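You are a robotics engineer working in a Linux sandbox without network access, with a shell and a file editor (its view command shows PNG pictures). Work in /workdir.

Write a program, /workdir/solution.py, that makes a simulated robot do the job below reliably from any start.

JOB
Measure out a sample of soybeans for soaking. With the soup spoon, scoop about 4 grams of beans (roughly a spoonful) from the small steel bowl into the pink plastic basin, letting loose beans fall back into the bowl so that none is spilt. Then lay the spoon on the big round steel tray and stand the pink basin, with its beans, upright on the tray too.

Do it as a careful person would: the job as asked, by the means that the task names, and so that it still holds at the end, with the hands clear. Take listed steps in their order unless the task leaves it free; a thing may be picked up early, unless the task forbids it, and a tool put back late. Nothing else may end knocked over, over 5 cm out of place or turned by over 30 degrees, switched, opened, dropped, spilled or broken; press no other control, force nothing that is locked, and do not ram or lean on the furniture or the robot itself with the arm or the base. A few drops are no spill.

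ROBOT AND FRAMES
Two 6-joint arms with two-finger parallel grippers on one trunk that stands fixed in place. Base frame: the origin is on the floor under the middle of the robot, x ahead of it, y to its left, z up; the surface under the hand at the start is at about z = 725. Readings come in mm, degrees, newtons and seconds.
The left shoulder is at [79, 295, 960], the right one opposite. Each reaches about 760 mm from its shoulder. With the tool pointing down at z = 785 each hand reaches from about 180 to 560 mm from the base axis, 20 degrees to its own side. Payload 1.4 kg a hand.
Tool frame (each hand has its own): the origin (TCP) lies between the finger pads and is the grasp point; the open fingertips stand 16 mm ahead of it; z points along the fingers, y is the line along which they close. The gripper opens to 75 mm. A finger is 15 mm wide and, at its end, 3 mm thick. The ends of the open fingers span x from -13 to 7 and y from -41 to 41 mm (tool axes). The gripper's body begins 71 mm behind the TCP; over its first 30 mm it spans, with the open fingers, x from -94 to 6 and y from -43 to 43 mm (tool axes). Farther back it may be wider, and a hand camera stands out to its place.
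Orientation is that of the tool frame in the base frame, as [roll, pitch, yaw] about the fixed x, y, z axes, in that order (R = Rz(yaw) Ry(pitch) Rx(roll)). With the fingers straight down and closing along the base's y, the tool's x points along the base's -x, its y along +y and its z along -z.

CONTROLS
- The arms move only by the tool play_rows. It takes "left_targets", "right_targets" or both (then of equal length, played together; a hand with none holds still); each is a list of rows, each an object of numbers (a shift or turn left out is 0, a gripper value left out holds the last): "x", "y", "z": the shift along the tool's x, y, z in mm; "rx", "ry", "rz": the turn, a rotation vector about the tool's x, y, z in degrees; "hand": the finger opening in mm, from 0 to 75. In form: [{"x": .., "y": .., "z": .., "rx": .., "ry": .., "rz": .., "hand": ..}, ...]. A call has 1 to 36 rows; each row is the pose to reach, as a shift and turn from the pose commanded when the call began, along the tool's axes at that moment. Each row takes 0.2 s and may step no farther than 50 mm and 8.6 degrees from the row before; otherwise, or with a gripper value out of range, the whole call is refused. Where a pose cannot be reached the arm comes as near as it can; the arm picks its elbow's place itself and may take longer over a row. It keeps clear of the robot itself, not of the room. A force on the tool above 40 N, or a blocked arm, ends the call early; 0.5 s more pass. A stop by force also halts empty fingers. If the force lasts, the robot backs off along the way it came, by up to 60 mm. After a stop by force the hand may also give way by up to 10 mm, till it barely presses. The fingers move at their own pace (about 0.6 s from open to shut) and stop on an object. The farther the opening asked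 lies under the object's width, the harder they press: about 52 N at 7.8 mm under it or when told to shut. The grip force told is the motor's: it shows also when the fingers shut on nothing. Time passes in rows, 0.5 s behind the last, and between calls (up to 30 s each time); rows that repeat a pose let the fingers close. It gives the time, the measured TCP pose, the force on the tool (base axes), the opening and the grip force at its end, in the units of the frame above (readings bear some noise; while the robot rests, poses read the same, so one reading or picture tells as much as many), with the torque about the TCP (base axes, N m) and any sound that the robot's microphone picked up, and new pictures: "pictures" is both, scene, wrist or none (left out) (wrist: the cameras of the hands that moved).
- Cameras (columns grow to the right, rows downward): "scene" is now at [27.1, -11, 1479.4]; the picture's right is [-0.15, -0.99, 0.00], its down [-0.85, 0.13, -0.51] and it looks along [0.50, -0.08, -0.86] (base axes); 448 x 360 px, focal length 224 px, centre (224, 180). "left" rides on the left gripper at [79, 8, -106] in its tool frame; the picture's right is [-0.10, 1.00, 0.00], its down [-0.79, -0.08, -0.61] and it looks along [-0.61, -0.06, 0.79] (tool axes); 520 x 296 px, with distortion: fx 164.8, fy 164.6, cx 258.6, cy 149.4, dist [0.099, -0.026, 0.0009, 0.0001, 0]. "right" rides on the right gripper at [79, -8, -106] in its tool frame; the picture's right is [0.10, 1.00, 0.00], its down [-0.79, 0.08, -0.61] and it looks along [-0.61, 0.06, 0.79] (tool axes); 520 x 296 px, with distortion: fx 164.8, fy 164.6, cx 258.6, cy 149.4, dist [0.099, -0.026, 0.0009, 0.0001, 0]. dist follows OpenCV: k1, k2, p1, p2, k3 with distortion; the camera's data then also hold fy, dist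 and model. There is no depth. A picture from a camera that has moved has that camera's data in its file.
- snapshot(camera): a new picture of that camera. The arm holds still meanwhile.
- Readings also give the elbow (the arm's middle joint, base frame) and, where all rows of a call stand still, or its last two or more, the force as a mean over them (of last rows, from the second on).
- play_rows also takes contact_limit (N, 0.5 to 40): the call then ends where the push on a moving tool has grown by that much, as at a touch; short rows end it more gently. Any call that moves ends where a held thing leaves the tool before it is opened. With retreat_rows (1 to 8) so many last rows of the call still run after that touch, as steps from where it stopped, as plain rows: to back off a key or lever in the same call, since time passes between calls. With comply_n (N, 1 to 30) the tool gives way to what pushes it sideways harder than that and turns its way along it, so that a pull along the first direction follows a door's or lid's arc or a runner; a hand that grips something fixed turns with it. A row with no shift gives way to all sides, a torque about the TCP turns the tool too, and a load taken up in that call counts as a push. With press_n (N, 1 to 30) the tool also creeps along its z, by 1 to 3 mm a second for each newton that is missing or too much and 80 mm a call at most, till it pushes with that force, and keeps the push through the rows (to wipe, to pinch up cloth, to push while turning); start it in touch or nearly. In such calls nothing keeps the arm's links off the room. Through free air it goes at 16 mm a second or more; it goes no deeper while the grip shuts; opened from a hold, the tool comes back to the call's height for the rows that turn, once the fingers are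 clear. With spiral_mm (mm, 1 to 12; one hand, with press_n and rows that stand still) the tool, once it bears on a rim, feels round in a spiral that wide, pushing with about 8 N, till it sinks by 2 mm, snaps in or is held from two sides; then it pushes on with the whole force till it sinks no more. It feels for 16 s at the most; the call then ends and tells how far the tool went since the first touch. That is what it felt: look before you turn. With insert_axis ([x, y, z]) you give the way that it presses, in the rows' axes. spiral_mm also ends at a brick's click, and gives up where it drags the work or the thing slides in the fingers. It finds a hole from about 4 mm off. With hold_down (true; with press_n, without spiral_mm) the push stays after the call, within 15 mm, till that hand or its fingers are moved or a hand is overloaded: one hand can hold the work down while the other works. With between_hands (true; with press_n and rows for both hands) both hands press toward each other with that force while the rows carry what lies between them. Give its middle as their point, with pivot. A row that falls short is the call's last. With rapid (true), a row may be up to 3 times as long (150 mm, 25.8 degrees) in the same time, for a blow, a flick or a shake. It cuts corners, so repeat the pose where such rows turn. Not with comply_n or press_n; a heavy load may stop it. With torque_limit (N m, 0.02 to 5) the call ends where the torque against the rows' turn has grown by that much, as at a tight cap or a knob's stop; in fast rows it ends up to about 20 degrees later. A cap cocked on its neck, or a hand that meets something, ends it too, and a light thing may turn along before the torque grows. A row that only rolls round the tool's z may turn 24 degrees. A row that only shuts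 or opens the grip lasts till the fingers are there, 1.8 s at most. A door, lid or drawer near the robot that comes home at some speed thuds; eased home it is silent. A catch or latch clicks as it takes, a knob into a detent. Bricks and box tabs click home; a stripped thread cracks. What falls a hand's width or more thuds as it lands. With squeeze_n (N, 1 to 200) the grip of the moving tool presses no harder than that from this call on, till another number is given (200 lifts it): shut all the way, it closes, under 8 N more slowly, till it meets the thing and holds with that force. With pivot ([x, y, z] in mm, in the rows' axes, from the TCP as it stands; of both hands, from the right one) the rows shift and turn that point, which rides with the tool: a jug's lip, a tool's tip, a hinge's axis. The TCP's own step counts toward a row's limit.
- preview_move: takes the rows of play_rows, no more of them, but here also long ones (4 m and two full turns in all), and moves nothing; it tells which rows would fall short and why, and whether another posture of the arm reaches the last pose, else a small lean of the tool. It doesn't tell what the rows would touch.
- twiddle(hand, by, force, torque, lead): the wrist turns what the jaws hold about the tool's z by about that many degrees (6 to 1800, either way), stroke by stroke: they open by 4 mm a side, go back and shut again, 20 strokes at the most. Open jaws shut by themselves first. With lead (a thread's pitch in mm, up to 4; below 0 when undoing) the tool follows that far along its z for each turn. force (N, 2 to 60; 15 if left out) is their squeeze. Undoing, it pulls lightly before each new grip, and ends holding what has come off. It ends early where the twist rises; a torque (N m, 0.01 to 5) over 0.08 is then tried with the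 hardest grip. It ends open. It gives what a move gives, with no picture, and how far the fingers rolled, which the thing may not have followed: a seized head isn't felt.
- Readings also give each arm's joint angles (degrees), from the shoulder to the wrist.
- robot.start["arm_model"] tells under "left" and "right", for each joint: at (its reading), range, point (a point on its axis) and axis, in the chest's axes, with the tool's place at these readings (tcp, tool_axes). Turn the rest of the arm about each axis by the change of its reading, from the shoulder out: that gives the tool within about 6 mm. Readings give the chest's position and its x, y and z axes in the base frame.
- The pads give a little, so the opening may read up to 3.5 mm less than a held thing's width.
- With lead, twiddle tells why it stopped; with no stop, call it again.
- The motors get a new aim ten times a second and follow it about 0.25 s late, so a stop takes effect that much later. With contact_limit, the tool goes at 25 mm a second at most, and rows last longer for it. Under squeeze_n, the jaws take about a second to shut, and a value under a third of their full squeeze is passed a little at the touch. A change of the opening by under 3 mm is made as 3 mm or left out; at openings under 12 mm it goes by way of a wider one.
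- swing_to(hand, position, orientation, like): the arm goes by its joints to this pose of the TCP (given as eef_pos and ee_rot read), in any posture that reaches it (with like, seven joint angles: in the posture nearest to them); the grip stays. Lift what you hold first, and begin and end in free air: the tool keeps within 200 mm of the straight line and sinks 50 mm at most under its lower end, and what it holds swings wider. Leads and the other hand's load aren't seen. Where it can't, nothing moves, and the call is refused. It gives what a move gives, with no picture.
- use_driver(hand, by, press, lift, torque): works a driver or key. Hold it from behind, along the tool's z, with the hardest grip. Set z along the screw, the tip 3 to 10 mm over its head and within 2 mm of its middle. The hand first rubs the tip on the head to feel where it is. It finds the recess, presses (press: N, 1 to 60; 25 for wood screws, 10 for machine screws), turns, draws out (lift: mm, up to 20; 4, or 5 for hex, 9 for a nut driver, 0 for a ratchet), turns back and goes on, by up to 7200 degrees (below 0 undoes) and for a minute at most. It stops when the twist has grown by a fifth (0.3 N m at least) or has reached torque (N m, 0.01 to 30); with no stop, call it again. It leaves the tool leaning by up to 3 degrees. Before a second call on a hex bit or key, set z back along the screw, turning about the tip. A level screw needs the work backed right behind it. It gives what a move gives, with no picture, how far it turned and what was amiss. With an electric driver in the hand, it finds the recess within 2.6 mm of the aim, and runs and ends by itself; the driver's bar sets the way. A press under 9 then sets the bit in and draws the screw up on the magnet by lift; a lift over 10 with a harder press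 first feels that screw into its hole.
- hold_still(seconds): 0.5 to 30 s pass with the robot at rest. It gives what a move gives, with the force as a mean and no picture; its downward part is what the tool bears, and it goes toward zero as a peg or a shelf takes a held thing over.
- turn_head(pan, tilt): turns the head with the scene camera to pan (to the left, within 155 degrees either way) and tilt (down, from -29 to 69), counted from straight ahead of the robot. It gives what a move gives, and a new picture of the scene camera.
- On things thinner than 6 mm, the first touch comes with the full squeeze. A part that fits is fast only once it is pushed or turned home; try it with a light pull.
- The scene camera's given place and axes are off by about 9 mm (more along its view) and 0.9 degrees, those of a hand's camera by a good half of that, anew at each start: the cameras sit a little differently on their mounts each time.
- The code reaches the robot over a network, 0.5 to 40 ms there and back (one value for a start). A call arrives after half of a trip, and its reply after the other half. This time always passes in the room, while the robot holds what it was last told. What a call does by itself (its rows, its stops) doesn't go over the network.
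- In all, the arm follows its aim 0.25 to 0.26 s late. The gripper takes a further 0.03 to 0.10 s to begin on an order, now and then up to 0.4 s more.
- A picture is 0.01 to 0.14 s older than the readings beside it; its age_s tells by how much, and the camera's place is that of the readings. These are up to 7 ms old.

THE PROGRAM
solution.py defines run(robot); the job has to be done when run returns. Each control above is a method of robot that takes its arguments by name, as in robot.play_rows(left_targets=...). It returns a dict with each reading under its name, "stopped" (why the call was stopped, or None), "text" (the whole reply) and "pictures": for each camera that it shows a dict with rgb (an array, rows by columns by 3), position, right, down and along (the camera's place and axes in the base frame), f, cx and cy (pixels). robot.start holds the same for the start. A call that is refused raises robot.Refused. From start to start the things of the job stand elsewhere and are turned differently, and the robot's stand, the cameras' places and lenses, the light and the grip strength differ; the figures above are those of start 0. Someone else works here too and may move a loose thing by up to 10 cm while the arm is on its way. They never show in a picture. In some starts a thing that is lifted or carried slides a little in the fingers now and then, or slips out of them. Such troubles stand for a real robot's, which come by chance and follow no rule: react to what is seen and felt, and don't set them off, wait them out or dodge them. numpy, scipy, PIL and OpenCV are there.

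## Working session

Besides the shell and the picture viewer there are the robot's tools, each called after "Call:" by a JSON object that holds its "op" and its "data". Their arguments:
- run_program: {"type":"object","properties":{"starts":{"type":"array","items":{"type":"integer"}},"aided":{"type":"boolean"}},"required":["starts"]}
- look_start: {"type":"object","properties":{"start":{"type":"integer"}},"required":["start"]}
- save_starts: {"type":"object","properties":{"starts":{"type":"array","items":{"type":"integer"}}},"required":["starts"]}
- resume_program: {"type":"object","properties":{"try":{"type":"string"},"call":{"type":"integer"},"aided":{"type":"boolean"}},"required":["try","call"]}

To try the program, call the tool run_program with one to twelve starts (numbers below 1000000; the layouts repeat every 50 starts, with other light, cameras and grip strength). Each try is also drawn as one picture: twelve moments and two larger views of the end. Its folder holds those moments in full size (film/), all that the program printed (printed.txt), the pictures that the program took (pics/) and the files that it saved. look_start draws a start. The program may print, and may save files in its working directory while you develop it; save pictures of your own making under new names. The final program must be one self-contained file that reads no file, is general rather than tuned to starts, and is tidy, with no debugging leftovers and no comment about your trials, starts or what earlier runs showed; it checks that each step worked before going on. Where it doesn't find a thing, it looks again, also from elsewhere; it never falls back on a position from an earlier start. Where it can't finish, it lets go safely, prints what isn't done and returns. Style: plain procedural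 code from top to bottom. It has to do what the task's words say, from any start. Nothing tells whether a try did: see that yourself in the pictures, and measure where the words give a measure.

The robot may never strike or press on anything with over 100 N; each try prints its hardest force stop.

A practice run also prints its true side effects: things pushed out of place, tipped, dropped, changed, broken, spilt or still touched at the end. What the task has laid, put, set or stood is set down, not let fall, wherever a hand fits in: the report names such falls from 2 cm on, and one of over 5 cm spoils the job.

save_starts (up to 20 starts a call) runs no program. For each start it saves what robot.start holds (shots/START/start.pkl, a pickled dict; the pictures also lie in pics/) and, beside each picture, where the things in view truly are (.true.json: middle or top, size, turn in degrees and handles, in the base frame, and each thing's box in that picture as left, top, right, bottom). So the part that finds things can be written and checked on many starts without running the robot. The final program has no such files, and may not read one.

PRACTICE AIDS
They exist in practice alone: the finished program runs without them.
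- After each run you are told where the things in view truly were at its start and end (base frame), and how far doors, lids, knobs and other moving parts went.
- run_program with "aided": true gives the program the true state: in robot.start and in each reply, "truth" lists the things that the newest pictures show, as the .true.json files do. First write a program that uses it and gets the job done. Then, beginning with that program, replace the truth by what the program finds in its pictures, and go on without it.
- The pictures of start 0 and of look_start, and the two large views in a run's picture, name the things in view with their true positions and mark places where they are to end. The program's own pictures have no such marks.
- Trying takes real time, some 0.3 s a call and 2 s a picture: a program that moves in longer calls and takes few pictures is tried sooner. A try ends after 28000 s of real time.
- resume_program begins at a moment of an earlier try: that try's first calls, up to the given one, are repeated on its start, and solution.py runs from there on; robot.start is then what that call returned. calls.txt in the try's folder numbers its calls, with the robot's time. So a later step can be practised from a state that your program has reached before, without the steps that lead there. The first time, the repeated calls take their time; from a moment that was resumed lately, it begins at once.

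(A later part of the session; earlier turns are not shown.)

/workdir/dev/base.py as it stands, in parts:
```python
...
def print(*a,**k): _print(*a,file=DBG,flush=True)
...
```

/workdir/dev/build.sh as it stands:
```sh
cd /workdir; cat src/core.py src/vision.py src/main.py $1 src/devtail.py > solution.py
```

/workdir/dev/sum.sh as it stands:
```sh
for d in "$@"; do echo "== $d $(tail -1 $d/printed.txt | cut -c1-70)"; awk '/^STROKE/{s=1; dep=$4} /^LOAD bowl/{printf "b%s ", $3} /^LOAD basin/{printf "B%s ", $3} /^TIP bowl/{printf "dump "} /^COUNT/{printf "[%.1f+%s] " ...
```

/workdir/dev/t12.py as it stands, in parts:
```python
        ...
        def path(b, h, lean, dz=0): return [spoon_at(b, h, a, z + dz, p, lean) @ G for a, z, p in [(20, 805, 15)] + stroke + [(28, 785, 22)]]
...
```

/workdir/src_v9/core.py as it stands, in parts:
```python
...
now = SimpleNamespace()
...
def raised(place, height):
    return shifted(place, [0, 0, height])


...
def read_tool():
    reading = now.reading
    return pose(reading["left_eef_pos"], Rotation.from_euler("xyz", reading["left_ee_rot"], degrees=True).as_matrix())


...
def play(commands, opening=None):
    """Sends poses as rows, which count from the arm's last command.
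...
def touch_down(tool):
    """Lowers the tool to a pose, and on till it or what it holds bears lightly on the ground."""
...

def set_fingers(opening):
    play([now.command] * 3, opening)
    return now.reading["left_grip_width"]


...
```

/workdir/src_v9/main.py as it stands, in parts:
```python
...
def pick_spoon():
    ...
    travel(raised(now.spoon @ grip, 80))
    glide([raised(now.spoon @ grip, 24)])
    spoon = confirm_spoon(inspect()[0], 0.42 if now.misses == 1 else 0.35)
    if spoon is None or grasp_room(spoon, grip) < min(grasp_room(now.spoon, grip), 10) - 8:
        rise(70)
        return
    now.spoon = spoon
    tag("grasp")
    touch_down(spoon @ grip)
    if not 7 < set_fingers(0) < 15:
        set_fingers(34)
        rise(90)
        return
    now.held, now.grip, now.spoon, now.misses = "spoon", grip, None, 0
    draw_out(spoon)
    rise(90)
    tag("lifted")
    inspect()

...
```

View /workdir/dev/m0.png

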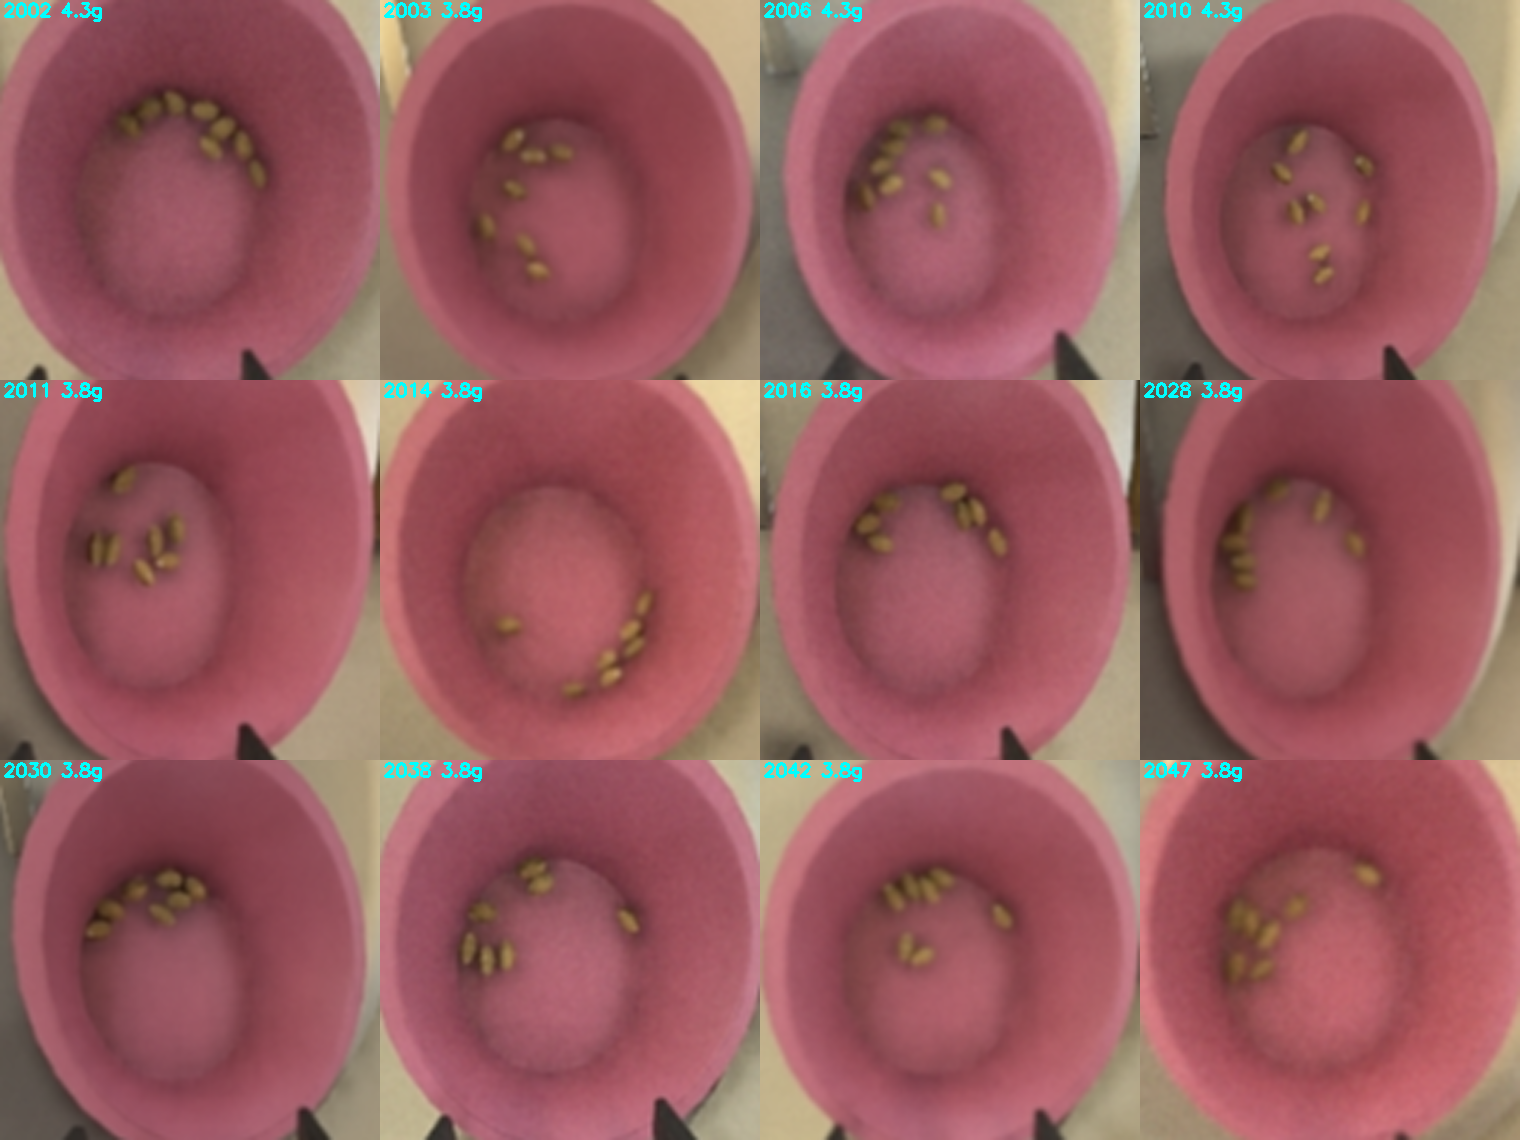

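View /workdir/runs/054_start2028/film.png

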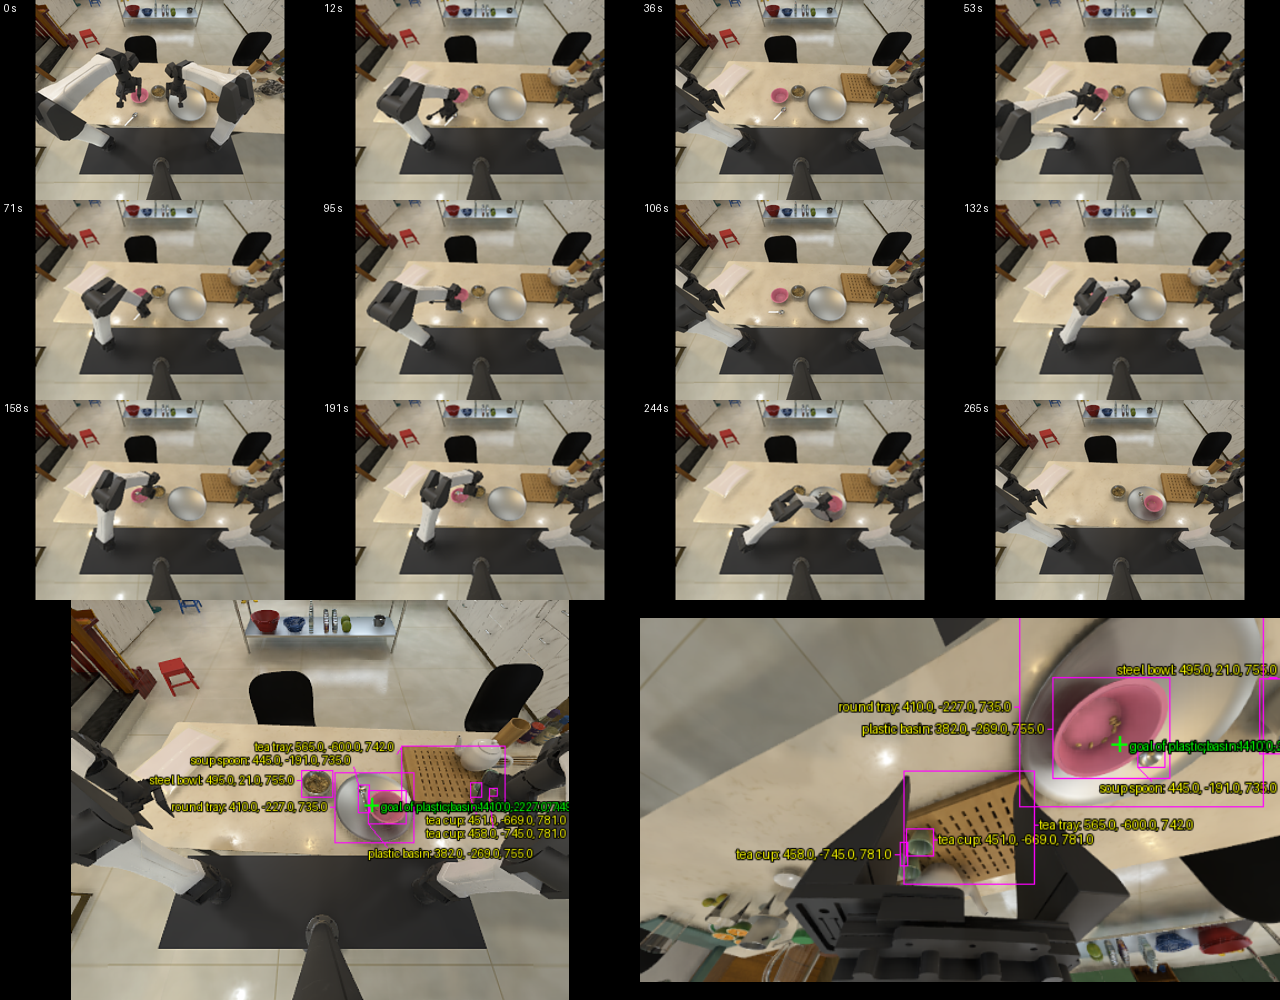

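```bash
cd /workdir && ls runs/054_start2028/pics | grep png | head -36 | tr '\n' ' '; awk '{printf "%s:%s%s ", $1, $2, ($4=="snapshot"?"S":"")}' runs/054_start2028/calls.txt | cut -c1-900; cat > dev/t73.py <<'EOF'
import sys,glob,cv2,numpy as np,os
fs=[f for f in sorted(glob.glob(sys.argv[1]+'/pics/*.png')) if 'right' not in f][int(sys.argv[2]):int(sys.argv[3])]
ims=[]
for f in fs:
    im=cv2.resize(cv2.imread(f),(390,222)); cv2.putText(im,os.path.basename(f)[:-4],(3,16),0,.55,(0,255,0),2); ims.append(im)
ims+=[ims[0]*0]*(-len(ims)%4)
cv2.imwrite('dev/m0.png',np.vstack([np.hstack(ims[i:i+4]) for i in range(0,len(ims),4)]))
EOF
python3 dev/t73.py runs/054_start2028 4 28
```

```text
000_left.png 000_right.png 000_scene.png 004_scene.png 006_scene.png 008_left.png 012_left.png 015_left.png 018_left.png 021_left.png 033_scene.png 035_left.png 039_left.png 051_scene.png 053_left.png 056_left.png 068_left.png 072_left.png 080_left.png 088_scene.png 090_scene.png 092_left.png 096_left.png 104_left.png 108_left.png 110_left.png 113_left.png 119_left.png 122_left.png 127_left.png 129_left.png 135_left.png 138_left.png 143_left.png 145_left.png 155_left.png 1:1.8 2:3.2 3:4.0 4:4.0S 5:5.2 6:5.3S 7:9.4 8:9.4S 9:12.3 10:13.4 11:13.4S 12:15.7 13:16.9 14:16.9S 15:20.1 16:20.2S 17:22.4 18:23.6 19:23.6S 20:25.3 21:26.7 22:27.6 23:28.6 24:29.5 25:30.3 26:31.5 27:33.2 28:36.4 29:36.4S 30:40.0 31:40.0S 32:42.3 33:43.4 34:43.4S 35:45.3 36:46.6 37:47.6 38:48.5 39:49.4 40:50.2 41:51.6 42:53.3 43:56.5 44:56.5S 45:60.2 46:60.2S 47:65.6 48:65.6S 49:68.3 50:69.4 51:70.8 52:71.7 53:72.6 54:73.4 55:75.9 56:77.3 57:80.8 58:80.8S 59:83.3 60:84.4 61:84.5S 62:86.4 63:87.7 64:88.7 65:89.6 66:91.0 67:92.5 68:92.5S 69:94.9 70:96.8 71:98.7 72:100.2 73:104.4 74:104.4S 75:105.6 76:105.7S 77:108.5 78:108.6S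 79:111.1 80:112.3 81:112.3S 82:114.1 83:115.5 84:116.4 85:117.3 86:118.7 87:120.2 88:120.2S 89:125.1 90:125.8 91:125.9S 92:130.9 93:131.0S 94:132.1 95:132.2S 96:135.6 97:139.3 98:141.9 99:144.0 100:144.0S 101:147.3 102:147.4S 103:154.3 104:158.4 105:160.4 106:160.4S 
```

View /workdir/dev/m0.png

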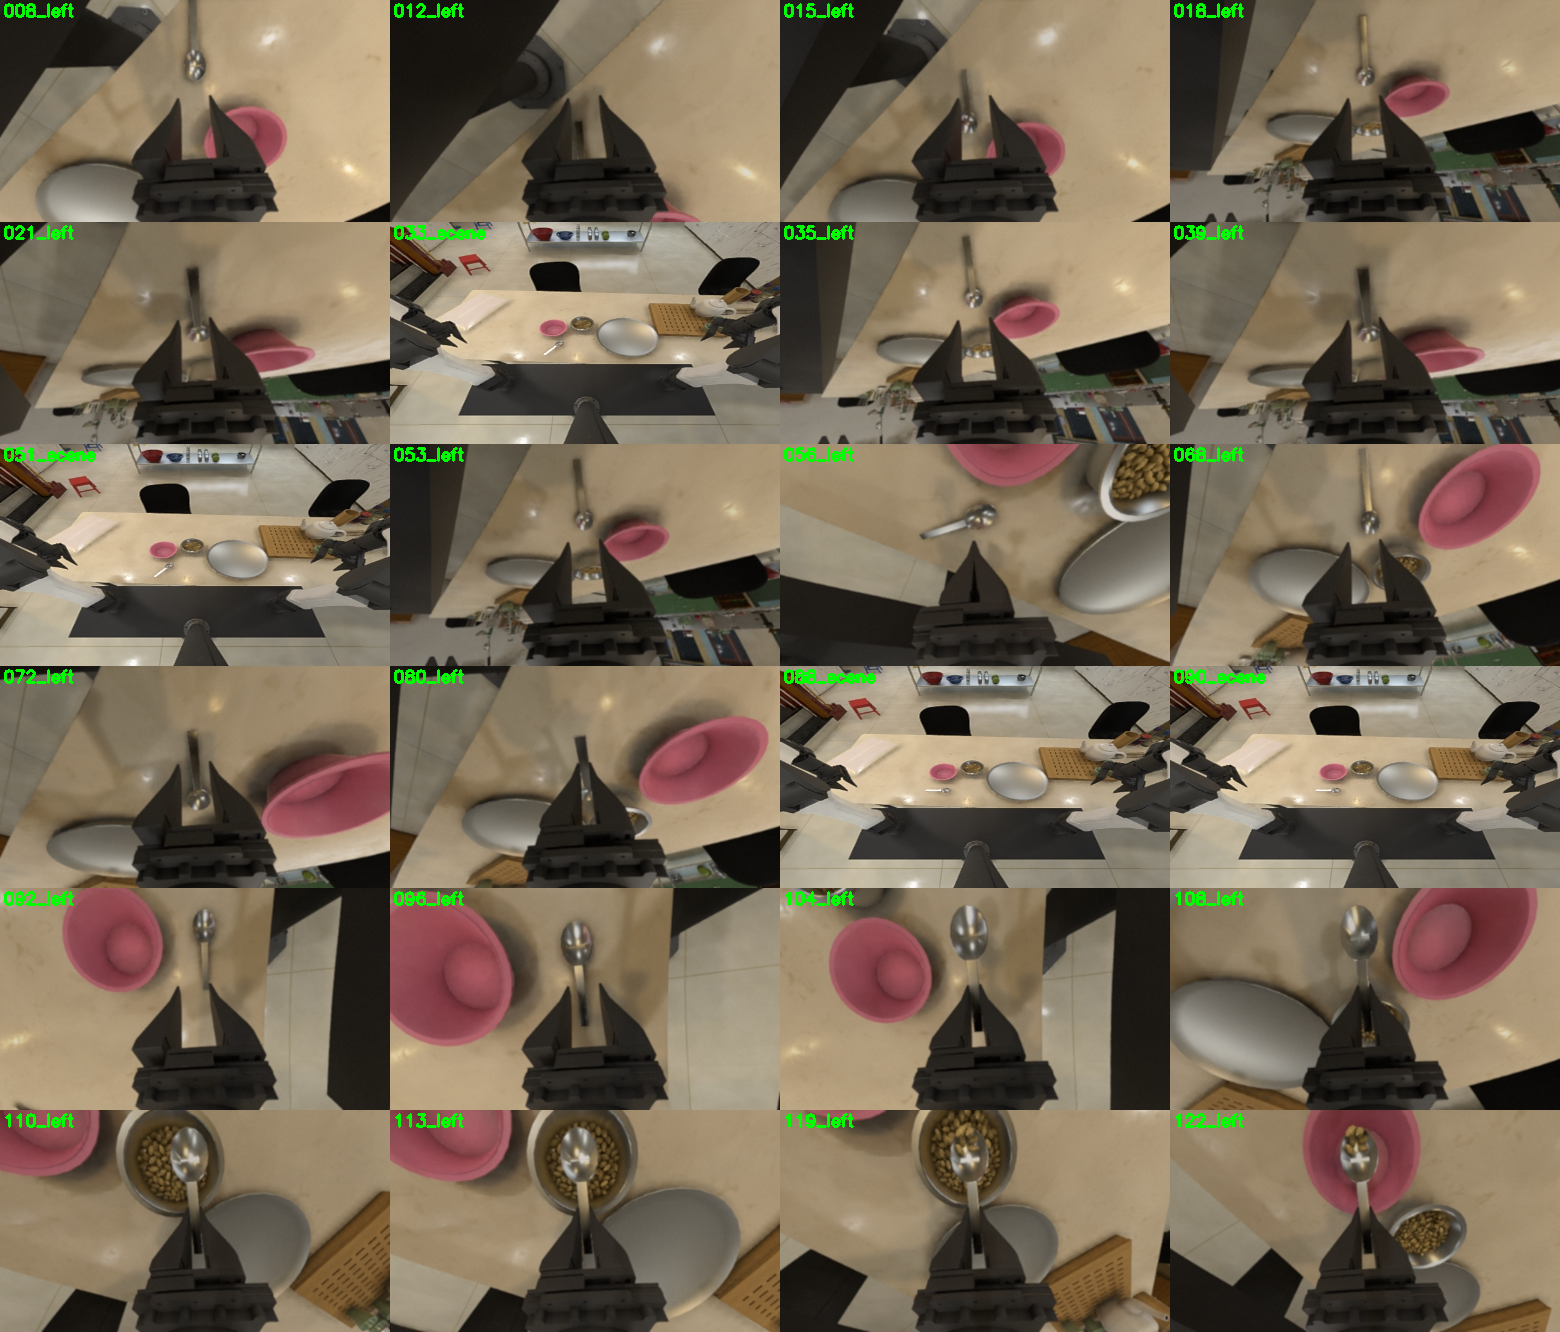

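```bash
cd /workdir && cat > solution.py <<'EOF'
def run(robot):
    r = robot.start
    print({k: r[k] for k in ("stopped", "left_eef_pos", "left_ee_rot", "left_wrist_force", "left_grip_width", "left_joint angles") if k in r})
EOF
```

```text
(no output)
```

Call:
{"op": "resume_program", "data": {"try": "054_start2028", "call": 24}}

```text
start 2028: the program ran to its end; ended at 30 s after 0 calls; force stops 0; side effects: none; picture: runs/055_start2028/film.png
truly, at the start (base frame, mm): soup spoon middle [259.0, 240.0, 731.0], turned 50.0 degrees; steel bowl middle [495.0, 21.0, 755.0], turned 177.0 degrees; plastic basin middle [462.0, 183.0, 751.0], turned 171.0 degrees; round tray middle [410.0, -228.0, 735.0], turned 90.0 degrees
truly, at the end (base frame, mm): soup spoon middle [308.0, 174.0, 731.0], turned 48.0 degrees; steel bowl middle [495.0, 21.0, 755.0], turned 177.0 degrees; plastic basin middle [462.0, 183.0, 751.0], turned 171.0 degrees; round tray middle [410.0, -228.0, 735.0], turned 90.0 degrees; tea cup middle [451.0, -669.0, 781.0], turned 90.0 degrees; tea cup middle [458.0, -745.0, 781.0], turned 90.0 degrees; tea tray middle [565.0, -600.0, 742.0], turned 87.0 degrees
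{'stopped': None, 'left_eef_pos': [296.0, 187.1, 737.3], 'left_ee_rot': [-179.5, 19.4, 136.5], 'left_wrist_force': [-7.8, 3.0, 26.2], 'left_grip_width': 34.1, 'left_joint angles': [24.3, 21.3, 0.0, 146.6, -6.1, 83.3, -18.2]}
```

Call:
{"op": "resume_program", "data": {"try": "054_start2028", "call": 25}}

```text
start 2028: the program ran to its end; ended at 30 s after 0 calls; force stops 1, the hardest at 40 N; side effects: none; picture: runs/056_start2028/film.png
truly, at the start (base frame, mm): soup spoon middle [259.0, 240.0, 731.0], turned 50.0 degrees; steel bowl middle [495.0, 21.0, 755.0], turned 177.0 degrees; plastic basin middle [462.0, 183.0, 751.0], turned 171.0 degrees; round tray middle [410.0, -228.0, 735.0], turned 90.0 degrees
truly, at the end (base frame, mm): soup spoon middle [308.0, 172.0, 731.0], turned 49.0 degrees; steel bowl middle [495.0, 21.0, 755.0], turned 177.0 degrees; plastic basin middle [462.0, 183.0, 751.0], turned 171.0 degrees; round tray middle [410.0, -228.0, 735.0], turned 90.0 degrees; tea cup middle [451.0, -669.0, 781.0], turned 90.0 degrees; tea cup middle [458.0, -745.0, 781.0], turned 90.0 degrees; tea tray middle [565.0, -600.0, 742.0], turned 87.0 degrees
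{'stopped': 'stopped in row 1 (left hand): the force on the tool passed its limit at 40 N (the readings are from after the stop); the commanded pose is now the measured one', 'left_eef_pos': [294.7, 186.1, 737.6], 'left_ee_rot': [-179.2, 19.3, 136.5], 'left_wrist_force': [-0.1, -0.7, 0.0], 'left_grip_width': 23.9, 'left_joint angles': [24.5, 21.2, 0.0, 146.6, -5.8, 83.1, -18.0]}
```

Call:
{"op": "resume_program", "data": {"try": "054_start2028", "call": 40}}

```text
start 2028: the program ran to its end; ended at 50 s after 0 calls; force stops 2, the hardest at 40 N; side effects: none; picture: runs/057_start2028/film.png
truly, at the start (base frame, mm): soup spoon middle [259.0, 240.0, 731.0], turned 50.0 degrees; steel bowl middle [495.0, 21.0, 755.0], turned 177.0 degrees; plastic basin middle [462.0, 183.0, 751.0], turned 171.0 degrees; round tray middle [410.0, -228.0, 735.0], turned 90.0 degrees
truly, at the end (base frame, mm): soup spoon middle [308.0, 172.0, 731.0], turned 50.0 degrees; steel bowl middle [495.0, 21.0, 755.0], turned 177.0 degrees; plastic basin middle [462.0, 183.0, 751.0], turned 171.0 degrees; round tray middle [410.0, -228.0, 735.0], turned 90.0 degrees; tea cup middle [451.0, -669.0, 781.0], turned 90.0 degrees; tea cup middle [458.0, -745.0, 781.0], turned 90.0 degrees; tea tray middle [565.0, -600.0, 742.0], turned 87.0 degrees
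{'stopped': 'stopped in row 1 (left hand): the force on the tool passed its limit at 40 N (the readings are from after the stop); the commanded pose is now the measured one', 'left_eef_pos': [296.1, 185.2, 737.5], 'left_ee_rot': [-179.5, 19.5, 137.5], 'left_wrist_force': [-0.8, -0.2, -0.2], 'left_grip_width': 15.9, 'left_joint angles': [24.7, 21.3, 0.0, 146.6, -6.3, 83.7, -16.8]}
```

Call:
{"op": "resume_program", "data": {"try": "054_start2028", "call": 69}}

```text
start 2028: the program ran to its end; ended at 95 s after 0 calls; force stops 1, the hardest at 40 N; side effects: spoon is still touched; picture: runs/058_start2028/film.png
truly, at the start (base frame, mm): soup spoon middle [259.0, 240.0, 731.0], turned 50.0 degrees; steel bowl middle [495.0, 21.0, 755.0], turned 177.0 degrees; plastic basin middle [462.0, 183.0, 751.0], turned 171.0 degrees; round tray middle [410.0, -228.0, 735.0], turned 90.0 degrees
truly, at the end (base frame, mm): soup spoon middle [312.0, 201.0, 811.0], turned 3.0 degrees; steel bowl middle [495.0, 21.0, 755.0], turned 177.0 degrees; plastic basin middle [462.0, 183.0, 751.0], turned 171.0 degrees; round tray middle [410.0, -228.0, 735.0], turned 90.0 degrees; tea cup middle [451.0, -669.0, 781.0], turned 90.0 degrees; tea cup middle [458.0, -745.0, 781.0], turned 90.0 degrees; tea tray middle [565.0, -600.0, 742.0], turned 87.0 degrees
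{'stopped': None, 'left_eef_pos': [314.3, 231.2, 820.0], 'left_ee_rot': [180.0, 0.0, 90.3], 'left_wrist_force': [2.2, -2.2, -1.3], 'left_grip_width': 10.9, 'left_joint angles': [23.9, 13.3, 0.0, 128.8, 37.9, 90.0, -65.8]}
```

```bash
cd /workdir && cp dev/solution_v9_clean.py solution.py && md5sum solution.py
```

```text
8aa03dde4b4d92f004fb4e17ef780f9d  solution.py
```

```bash
cd /workdir && python3 - <<'EOF'
s=open('src/core.py').read()
old='''def set_fingers(opening):'''
new='''def ease_off():
    """Takes the push off the ground, so that the fingertips can slide over it."""
    play([raised(now.command, read_tool()[2, 3] - now.command[2, 3])])


def set_fingers(opening):'''
assert s.count(old)==1
open('src/core.py','w').write(s.replace(old,new))
s=open('src/main.py').read()
old='''    touch_down(spoon @ grip)
    if not 7'''
new='''    touch_down(spoon @ grip)
    ease_off()
    if not 7'''
assert s.count(old)==1
open('src/main.py','w').write(s.replace(old,new))
EOF
sh dev/build.sh
```

```text
(no output)
```

Call:
{"op": "run_program", "data": {"starts": [2028,646,805,808,812,819,821,825,833,839,841,845], "aided": true}}

```text
start 2028: the program ran to its end; ended at 289 s after 148 calls; force stops 0; side effects: none; picture: runs/059_start2028/film.png
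truly, at the start (base frame, mm): soup spoon middle [259.0, 240.0, 731.0], turned 50.0 degrees; steel bowl middle [495.0, 21.0, 755.0], turned 177.0 degrees; plastic basin middle [462.0, 183.0, 751.0], turned 171.0 degrees; round tray middle [410.0, -228.0, 735.0], turned 90.0 degrees
truly, at the end (base frame, mm): soup spoon middle [443.0, -191.0, 735.0], turned 99.0 degrees; steel bowl middle [495.0, 21.0, 755.0], turned 177.0 degrees; plastic basin middle [350.0, -272.0, 755.0], turned 136.0 degrees; round tray middle [409.0, -227.0, 735.0], turned 90.0 degrees; tea cup middle [451.0, -669.0, 781.0], turned 90.0 degrees; tea cup middle [458.0, -745.0, 781.0], turned 90.0 degrees; tea tray middle [565.0, -600.0, 742.0], turned 87.0 degrees
Done: the basin holds about 3.8 g and stands on the tray with the spoon.

start 646: the program ran to its end; ended at 264 s after 144 calls; force stops 0; side effects: none; picture: runs/059_start646/film.png
truly, at the start (base frame, mm): soup spoon middle [346.0, 213.0, 731.0], turned 101.0 degrees; steel bowl middle [428.0, 36.0, 755.0], turned 170.0 degrees; plastic basin middle [673.0, 155.0, 751.0], turned -97.0 degrees; round tray middle [460.0, -228.0, 735.0], turned 90.0 degrees
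truly, at the end (base frame, mm): soup spoon middle [481.0, -154.0, 735.0], turned 110.0 degrees; steel bowl middle [428.0, 36.0, 755.0], turned 170.0 degrees; plastic basin middle [394.0, -253.0, 755.0], turned -138.0 degrees; round tray middle [460.0, -226.0, 735.0], turned 90.0 degrees; tea cup middle [502.0, -669.0, 781.0], turned 90.0 degrees
Done: the basin holds about 3.8 g and stands on the tray with the spoon.

start 805: the program ran to its end; ended at 331 s after 171 calls; force stops 0; side effects: none; picture: runs/059_start805/film.png
truly, at the start (base frame, mm): soup spoon middle [239.0, 140.0, 731.0], turned 37.0 degrees; steel bowl middle [420.0, 100.0, 755.0], turned 90.0 degrees; plastic basin middle [485.0, 246.0, 751.0], turned -91.0 degrees; round tray middle [360.0, -128.0, 735.0], turned 90.0 degrees
truly, at the end (base frame, mm): soup spoon middle [396.0, -96.0, 735.0], turned 102.0 degrees; steel bowl middle [420.0, 100.0, 755.0], turned 90.0 degrees; plastic basin middle [355.0, -206.0, 755.0], turned -135.0 degrees; round tray middle [360.0, -127.0, 735.0], turned 90.0 degrees; tea cup middle [402.0, -569.0, 781.0], turned 90.0 degrees; tea cup middle [408.0, -645.0, 781.0], turned 90.0 degrees; tea cup middle [473.0, -648.0, 781.0], turned 90.0 degrees; tea tray middle [515.0, -500.0, 742.0], turned 87.0 degrees; teapot lid middle [568.0, -616.0, 888.0], turned -120.0 degrees; teapot middle [570.0, -613.0, 818.0], turned -120.0 degrees; garlic clove middle [386.0, -770.0, 732.0], turned 111.0 degrees
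Done: the basin holds about 4.3 g and stands on the tray with the spoon.

start 808: the program ran to its end; ended at 329 s after 180 calls; force stops 0; side effects: none; picture: runs/059_start808/film.png
truly, at the start (base frame, mm): soup spoon middle [234.0, 197.0, 731.0], turned 7.0 degrees; steel bowl middle [508.0, 70.0, 755.0], turned -82.0 degrees; plastic basin middle [562.0, 275.0, 751.0], turned 27.0 degrees; round tray middle [360.0, -178.0, 735.0], turned 90.0 degrees
truly, at the end (base frame, mm): soup spoon middle [397.0, -153.0, 735.0], turned 94.0 degrees; steel bowl middle [508.0, 70.0, 755.0], turned -82.0 degrees; plastic basin middle [351.0, -261.0, 755.0], turned -29.0 degrees; round tray middle [360.0, -178.0, 735.0], turned 90.0 degrees; tea cup middle [401.0, -619.0, 781.0], turned 90.0 degrees; tea cup middle [408.0, -695.0, 781.0], turned 90.0 degrees; tea tray middle [515.0, -550.0, 742.0], turned 87.0 degrees; tea cup middle [472.0, -698.0, 781.0], turned 90.0 degrees; teapot lid middle [568.0, -666.0, 888.0], turned -120.0 degrees; teapot middle [569.0, -663.0, 818.0], turned -120.0 degrees
Done: the basin holds about 4.3 g and stands on the tray with the spoon.

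start 812: the program ran to its end; ended at 280 s after 145 calls; force stops 0; side effects: none; picture: runs/059_start812/film.png
truly, at the start (base frame, mm): soup spoon middle [255.0, 290.0, 731.0], turned 118.0 degrees; steel bowl middle [470.0, 100.0, 755.0], turned 90.0 degrees; plastic basin middle [504.0, 378.0, 751.0], turned 64.0 degrees; round tray middle [410.0, -128.0, 735.0], turned 90.0 degrees
truly, at the end (base frame, mm): soup spoon middle [451.0, -98.0, 735.0], turned 104.0 degrees; steel bowl middle [470.0, 100.0, 755.0], turned 90.0 degrees; plastic basin middle [407.0, -203.0, 755.0], turned 5.0 degrees; round tray middle [410.0, -128.0, 735.0], turned 90.0 degrees; tea cup middle [452.0, -569.0, 781.0], turned 90.0 degrees; tea cup middle [458.0, -645.0, 781.0], turned 90.0 degrees; tea cup middle [523.0, -648.0, 781.0], turned 90.0 degrees; tea tray middle [565.0, -500.0, 742.0], turned 87.0 degrees; teapot lid middle [618.0, -616.0, 888.0], turned -120.0 degrees
Done: the basin holds about 3.8 g and stands on the tray with the spoon.

start 819: the program ran to its end; ended at 281 s after 137 calls; force stops 0; side effects: none; picture: runs/059_start819/film.png
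truly, at the start (base frame, mm): soup spoon middle [390.0, 191.0, 731.0], turned 151.0 degrees; steel bowl middle [569.0, 84.0, 755.0], turned -108.0 degrees; plastic basin middle [618.0, 283.0, 751.0], turned 125.0 degrees; round tray middle [460.0, -178.0, 735.0], turned 90.0 degrees
truly, at the end (base frame, mm): soup spoon middle [501.0, -153.0, 735.0], turned 105.0 degrees; steel bowl middle [569.0, 84.0, 755.0], turned -108.0 degrees; plastic basin middle [420.0, -246.0, 755.0], turned 77.0 degrees; round tray middle [460.0, -176.0, 735.0], turned 90.0 degrees; tea cup middle [502.0, -619.0, 781.0], turned 90.0 degrees; tea cup middle [508.0, -695.0, 781.0], turned 90.0 degrees
Done: the basin holds about 3.8 g and stands on the tray with the spoon.

start 821: the program ran to its end; ended at 278 s after 145 calls; force stops 0; side effects: none; picture: runs/059_start821/film.png
truly, at the start (base frame, mm): soup spoon middle [266.0, 260.0, 731.0], turned 30.0 degrees; steel bowl middle [470.0, 100.0, 755.0], turned 90.0 degrees; plastic basin middle [526.0, 356.0, 751.0], turned -105.0 degrees; round tray middle [410.0, -128.0, 735.0], turned 90.0 degrees
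truly, at the end (base frame, mm): soup spoon middle [447.0, -99.0, 735.0], turned 103.0 degrees; steel bowl middle [470.0, 100.0, 755.0], turned 90.0 degrees; plastic basin middle [402.0, -208.0, 755.0], turned -164.0 degrees; round tray middle [410.0, -128.0, 735.0], turned 90.0 degrees; tea cup middle [451.0, -569.0, 781.0], turned 90.0 degrees; tea cup middle [458.0, -645.0, 781.0], turned 90.0 degrees; tea cup middle [522.0, -648.0, 781.0], turned 90.0 degrees; tea tray middle [565.0, -500.0, 742.0], turned 87.0 degrees; teapot lid middle [618.0, -616.0, 888.0], turned -120.0 degrees
Done: the basin holds about 4.3 g and stands on the tray with the spoon.

start 825: the program ran to its end; ended at 477 s after 248 calls; force stops 1, the hardest at 40 N; side effects: none; picture: runs/059_start825/film.png
truly, at the start (base frame, mm): soup spoon middle [243.0, 232.0, 731.0], turned 160.0 degrees; steel bowl middle [420.0, 50.0, 755.0], turned 90.0 degrees; plastic basin middle [410.0, 239.0, 751.0], turned 158.0 degrees; round tray middle [360.0, -178.0, 735.0], turned 90.0 degrees
truly, at the end (base frame, mm): soup spoon middle [397.0, -154.0, 735.0], turned 94.0 degrees; steel bowl middle [420.0, 50.0, 755.0], turned 90.0 degrees; plastic basin middle [321.0, -249.0, 755.0], turned 93.0 degrees; round tray middle [360.0, -178.0, 735.0], turned 90.0 degrees; tea cup middle [402.0, -619.0, 781.0], turned 90.0 degrees; tea cup middle [408.0, -695.0, 781.0], turned 90.0 degrees; tea tray middle [515.0, -550.0, 742.0], turned 87.0 degrees; tea cup middle [473.0, -698.0, 781.0], turned 90.0 degrees; teapot lid middle [568.0, -666.0, 888.0], turned -120.0 degrees; teapot middle [570.0, -663.0, 818.0], turned -120.0 degrees
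Done: the basin holds about 3.2 g and stands on the tray with the spoon.

start 833: the program ran to its end; ended at 340 s after 169 calls; force stops 0; side effects: none; picture: runs/059_start833/film.png
truly, at the start (base frame, mm): soup spoon middle [371.0, 143.0, 731.0], turned 47.0 degrees; steel bowl middle [583.0, 70.0, 755.0], turned -175.0 degrees; plastic basin middle [529.0, 337.0, 751.0], turned 160.0 degrees; round tray middle [460.0, -178.0, 735.0], turned 90.0 degrees
truly, at the end (base frame, mm): soup spoon middle [492.0, -125.0, 735.0], turned 102.0 degrees; steel bowl middle [583.0, 70.0, 755.0], turned -175.0 degrees; plastic basin middle [421.0, -229.0, 755.0], turned 108.0 degrees; round tray middle [460.0, -178.0, 735.0], turned 90.0 degrees; tea cup middle [501.0, -619.0, 781.0], turned 90.0 degrees; tea cup middle [508.0, -695.0, 781.0], turned 90.0 degrees
Done: the basin holds about 3.8 g and stands on the tray with the spoon.

start 839: the program ran to its end; ended at 210 s after 119 calls; force stops 0; side effects: none; picture: runs/059_start839/film.png
truly, at the start (base frame, mm): soup spoon middle [226.0, 93.0, 731.0], turned 37.0 degrees; steel bowl middle [504.0, 99.0, 755.0], turned -113.0 degrees; plastic basin middle [461.0, 315.0, 751.0], turned -83.0 degrees; round tray middle [360.0, -178.0, 735.0], turned 90.0 degrees
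truly, at the end (base frame, mm): soup spoon middle [398.0, -148.0, 735.0], turned 99.0 degrees; steel bowl middle [504.0, 99.0, 755.0], turned -113.0 degrees; plastic basin middle [356.0, -259.0, 755.0], turned -143.0 degrees; round tray middle [360.0, -178.0, 735.0], turned 90.0 degrees; tea cup middle [401.0, -619.0, 781.0], turned 90.0 degrees; tea cup middle [408.0, -695.0, 781.0], turned 90.0 degrees; tea tray middle [515.0, -550.0, 742.0], turned 87.0 degrees; tea cup middle [472.0, -698.0, 781.0], turned 90.0 degrees; teapot lid middle [568.0, -666.0, 888.0], turned -120.0 degrees; teapot middle [569.0, -663.0, 818.0], turned -120.0 degrees
Done: the basin holds about 4.3 g and stands on the tray with the spoon.

start 841: the program ran to its end; ended at 231 s after 125 calls; force stops 0; side effects: none; picture: runs/059_start841/film.png
truly, at the start (base frame, mm): soup spoon middle [267.0, 366.0, 731.0], turned 44.0 degrees; steel bowl middle [420.0, 50.0, 755.0], turned 90.0 degrees; plastic basin middle [529.0, 267.0, 751.0], turned 10.0 degrees; round tray middle [360.0, -178.0, 735.0], turned 90.0 degrees
truly, at the end (base frame, mm): soup spoon middle [398.0, -139.0, 735.0], turned 99.0 degrees; steel bowl middle [420.0, 50.0, 755.0], turned 90.0 degrees; plastic basin middle [349.0, -236.0, 755.0], turned -38.0 degrees; round tray middle [359.0, -178.0, 735.0], turned 90.0 degrees; tea cup middle [401.0, -619.0, 781.0], turned 90.0 degrees; tea cup middle [408.0, -695.0, 781.0], turned 90.0 degrees; tea tray middle [515.0, -550.0, 742.0], turned 87.0 degrees; tea cup middle [472.0, -698.0, 781.0], turned 90.0 degrees; teapot lid middle [568.0, -666.0, 888.0], turned -120.0 degrees; teapot middle [569.0, -663.0, 818.0], turned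 -120.0 degrees
Done: the basin holds about 3.8 g and stands on the tray with the spoon.

start 845: the program ran to its end; ended at 293 s after 147 calls; force stops 0; side effects: none; picture: runs/059_start845/film.png
truly, at the start (base frame, mm): soup spoon middle [308.0, 322.0, 731.0], turned 80.0 degrees; steel bowl middle [420.0, 50.0, 755.0], turned 90.0 degrees; plastic basin middle [561.0, 248.0, 751.0], turned 50.0 degrees; round tray middle [360.0, -178.0, 735.0], turned 90.0 degrees
truly, at the end (base frame, mm): soup spoon middle [408.0, -157.0, 735.0], turned 95.0 degrees; steel bowl middle [420.0, 50.0, 755.0], turned 90.0 degrees; plastic basin middle [321.0, -246.0, 755.0], turned -3.0 degrees; round tray middle [360.0, -178.0, 735.0], turned 90.0 degrees; tea cup middle [401.0, -619.0, 781.0], turned 90.0 degrees; tea cup middle [408.0, -695.0, 781.0], turned 90.0 degrees; tea tray middle [515.0, -550.0, 742.0], turned 87.0 degrees; tea cup middle [472.0, -698.0, 781.0], turned 90.0 degrees; teapot lid middle [568.0, -666.0, 888.0], turned -120.0 degrees; teapot middle [569.0, -663.0, 818.0], turned -120.0 degrees
Done: the basin holds about 4.3 g and stands on the tray with the spoon.
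```

```bash
cd /workdir; ls; ls runs | tail -30; sh dev/sum.sh runs/059_*
```

```text
dev
pics
runs
shots
solution.py
src
src_v1
src_v2
src_v3
src_v4
src_v5
src_v6
src_v7
src_v8
src_v9
start0
052_start727
053_start727
054_start2002
054_start2003
054_start2006
054_start2010
054_start2011
054_start2014
054_start2016
054_start2028
054_start2030
054_start2038
054_start2042
054_start2047
055_start2028
056_start2028
057_start2028
058_start2028
059_start2028
059_start646
059_start805
059_start808
059_start812
059_start819
059_start821
059_start825
059_start833
059_start839
059_start841
059_start845
== runs/059_start2028 Done: the basin holds about 3.8 g and stands on the tray with the spoo
g relay g [0.0+0.0] |0| b2.9 B3.0 [3.0+0.0] |1| b1.1 B0.9 [4.0+0.0] |3| b2.4 B2.3 [6.0+0.0] |4| b5.0 dump b0.0 |0| b1.0 B1.0 [7.0+0.0] FINAL 7.0 p p re=7.0 
== runs/059_start646 Done: the basin holds about 3.8 g and stands on the tray with the spoo
g relay g [0.0+0.0] [0.0+0.0] |0| b5.0 B4.9 [0.0+0.0] [4.0+0.0] |-2| b0.0 |1| b1.2 B0.9 [0.0+0.0] [5.0+0.0] |4| b2.4 B2.2 [0.0+0.0] [7.0+0.0] FINAL 7.0 p p <a pose is out of reach> re=8.0 
== runs/059_start805 Done: the basin holds about 4.3 g and stands on the tray with the spoo
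g g relay g [0.0+0.0] |0| b0.0 |3| b0.0 |6| b2.0 B2.3 [2.0+0.0] |8| b0.0 |11| b4.4 B4.7 [6.0+0.0] |10| b2.8 dump b0.0 |8| b0.0 |10| b1.9 B2.1 [8.0+0.0] FINAL 8.0 p p re=9.0 
== runs/059_start808 Done: the basin holds about 4.3 g and stands on the tray with the spoo
g g g g relay g [0.0+0.0] |0| b5.8 B4.6 [5.0+0.0] |-2| b0.0 |0| b0.0 |3| b1.1 B1.0 [6.0+0.0] |4| b2.4 B2.0 [8.0+0.0] FINAL 8.0 p p re=8.0 
== runs/059_start812 Done: the basin holds about 3.8 g and stands on the tray with the spoo
g relay g [0.0+0.0] |0| b0.9 B0.8 [1.0+0.0] |3| b2.2 B2.0 [3.0+0.0] |4| b0.0 |7| b1.0 B0.9 [4.0+0.0] |9| b3.0 B2.8 [7.0+0.0] FINAL 7.0 p p re=7.0 
== runs/059_start819 Done: the basin holds about 3.8 g and stands on the tray with the spoo
g g [0.0+0.0] |0| b9.8 dump b1.0 |-4| b3.8 B3.3 [2.0+0.8] |-3| b2.7 B2.1 [3.0+0.8] |-2| b4.3 B4.3 [6.0+1.0] |-2| b2.7 B2.5 [7.0+0.9] FINAL 7.0 p p re=7.0 
== runs/059_start821 Done: the basin holds about 4.3 g and stands on the tray with the spoo
g g relay g [0.0+0.0] |0| b4.3 B4.0 [4.0+0.0] |-1| b1.3 B1.1 [4.0+0.0] |1| b1.2 B1.1 [5.0+0.0] |3| b2.4 B2.1 [8.0+0.0] FINAL 8.0 p p re=8.0 
== runs/059_start825 Done: the basin holds about 3.2 g and stands on the tray with the spoo
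g <the arm falls short of a pose> <stopped in row 1 (left hand): the force on the tool passed i> g [0.0+0.0] |0| b4.4 B3.8 [4.0+0.0] |-1| b1.9 B1.6 [6.0+0.0] |1| b4.3 dump b1.1 |-2| b0.8 |-1| b0.9 |1| b0.8 |2| b0.9 |4| b0.9 |5| b3.4 dump b1.1 |4| b5.1 dump b0.9 |1| b1.9 B1.3 [6.0+0.8] |2| b1.0 |3| b1.2 |4| b5.7 dump b1.1 |0| b1.0 |2| b4.4 dump b3.5 |-0| b4.0 FINAL 6.0 p p re=6.0 
== runs/059_start833 Done: the basin holds about 3.8 g and stands on the tray with the spoo
g relay g [0.0+0.0] |0| b3.8 B3.1 [4.0+0.0] |-0| b2.7 B2.2 [6.0+0.0] |0| b4.5 dump b0.1 |-3| b0.0 |-1| b0.1 |0| b4.0 dump b0.1 |-2| b0.0 |-1| b1.6 B1.2 [7.0+0.0] FINAL 7.0 p p re=8.0 
== runs/059_start839 Done: the basin holds about 4.3 g and stands on the tray with the spoo
g relay g [0.0+0.0] |0| b4.4 B3.7 [4.0+0.0] |-1| b0.0 |2| b4.2 B3.7 [8.0+0.0] FINAL 8.0 p p re=8.0 
== runs/059_start841 Done: the basin holds about 3.8 g and stands on the tray with the spoo
g relay g [0.0+0.0] |0| b1.0 B1.0 [1.0+0.0] |3| b3.7 B3.8 [5.0+0.0] |2| b2.3 B2.3 [7.0+0.0] FINAL 7.0 p p re=7.0 
== runs/059_start845 Done: the basin holds about 4.3 g and stands on the tray with the spoo
g relay g [0.0+0.0] |0| b5.4 B5.2 [4.0+0.0] |-2| b0.0 |1| b1.6 B1.3 [5.0+0.0] |3| b2.8 B2.8 [8.0+0.0] FINAL 8.0 <the tray is not seen> <the tray is not seen> <the tray is not seen> p p re=9.0 
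```

```bash
cd /workdir; grep -B8 -A4 STOP runs/059_start825/dbg.txt | cut -c1-220 | head -60; wc -l src/*.py
```

```text
[26] play_rows lay t=34.8 p=[291.2, 359.4, 761.9] F=[0.2, -1.4, 2.5] w=11.0
   want [295.  358.7 763.5] off [-3.8  0.7 -1.6]
[27] play_rows lay t=36.1 p=[291.0, 358.6, 747.5] F=[-0.8, 0.4, 3.4] w=11.0
   want [295.  358.7 749.5] off [-4.  -0.1 -2. ]
[28] play_rows lay t=37.1 p=[297.5, 360.3, 743.0] F=[-1.6, 0.2, 6.1] w=11.0
   want [295.  358.7 742.5] off [2.5 1.6 0.5]
[29] play_rows lay t=38.1 p=[298.8, 361.4, 741.7] F=[-2.4, -3.3, 8.8] w=11.0
   want [295.  358.7 735.5] off [3.8 2.7 6.2]
[30] play_rows lay t=38.8 p=[300.7, 361.0, 743.0] F=[1.0, -0.8, -0.8] w=23.8 STOP stopped in row 1 (left hand): the force on the tool passed its limit at 40 N (the readings are from after the stop); the commanded pose is
   TEXT ['stops so far: 1, the hardest at 40 N', 'stopped in row 1 (left hand): the force on the tool passed its limit at 40 N (the readings are from after the stop); the commanded pose is now the measured one']
RECOVER stopped in row 1 (left hand): the force on the tool passed its limit at 40 N (the readings are from after the stop); the commanded pose is now the measured one
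[31] play_rows recover t=39.9 p=[299.8, 361.2, 742.8] F=[-0.3, -0.5, 0.6] w=33.9
[32] play_rows recover t=41.6 p=[299.8, 361.4, 855.7] F=[0.7, -0.5, -2.3] w=33.9
  371 src/core.py
   23 src/devtail.py
  773 src/main.py
  336 src/vision.py
 1503 total
```

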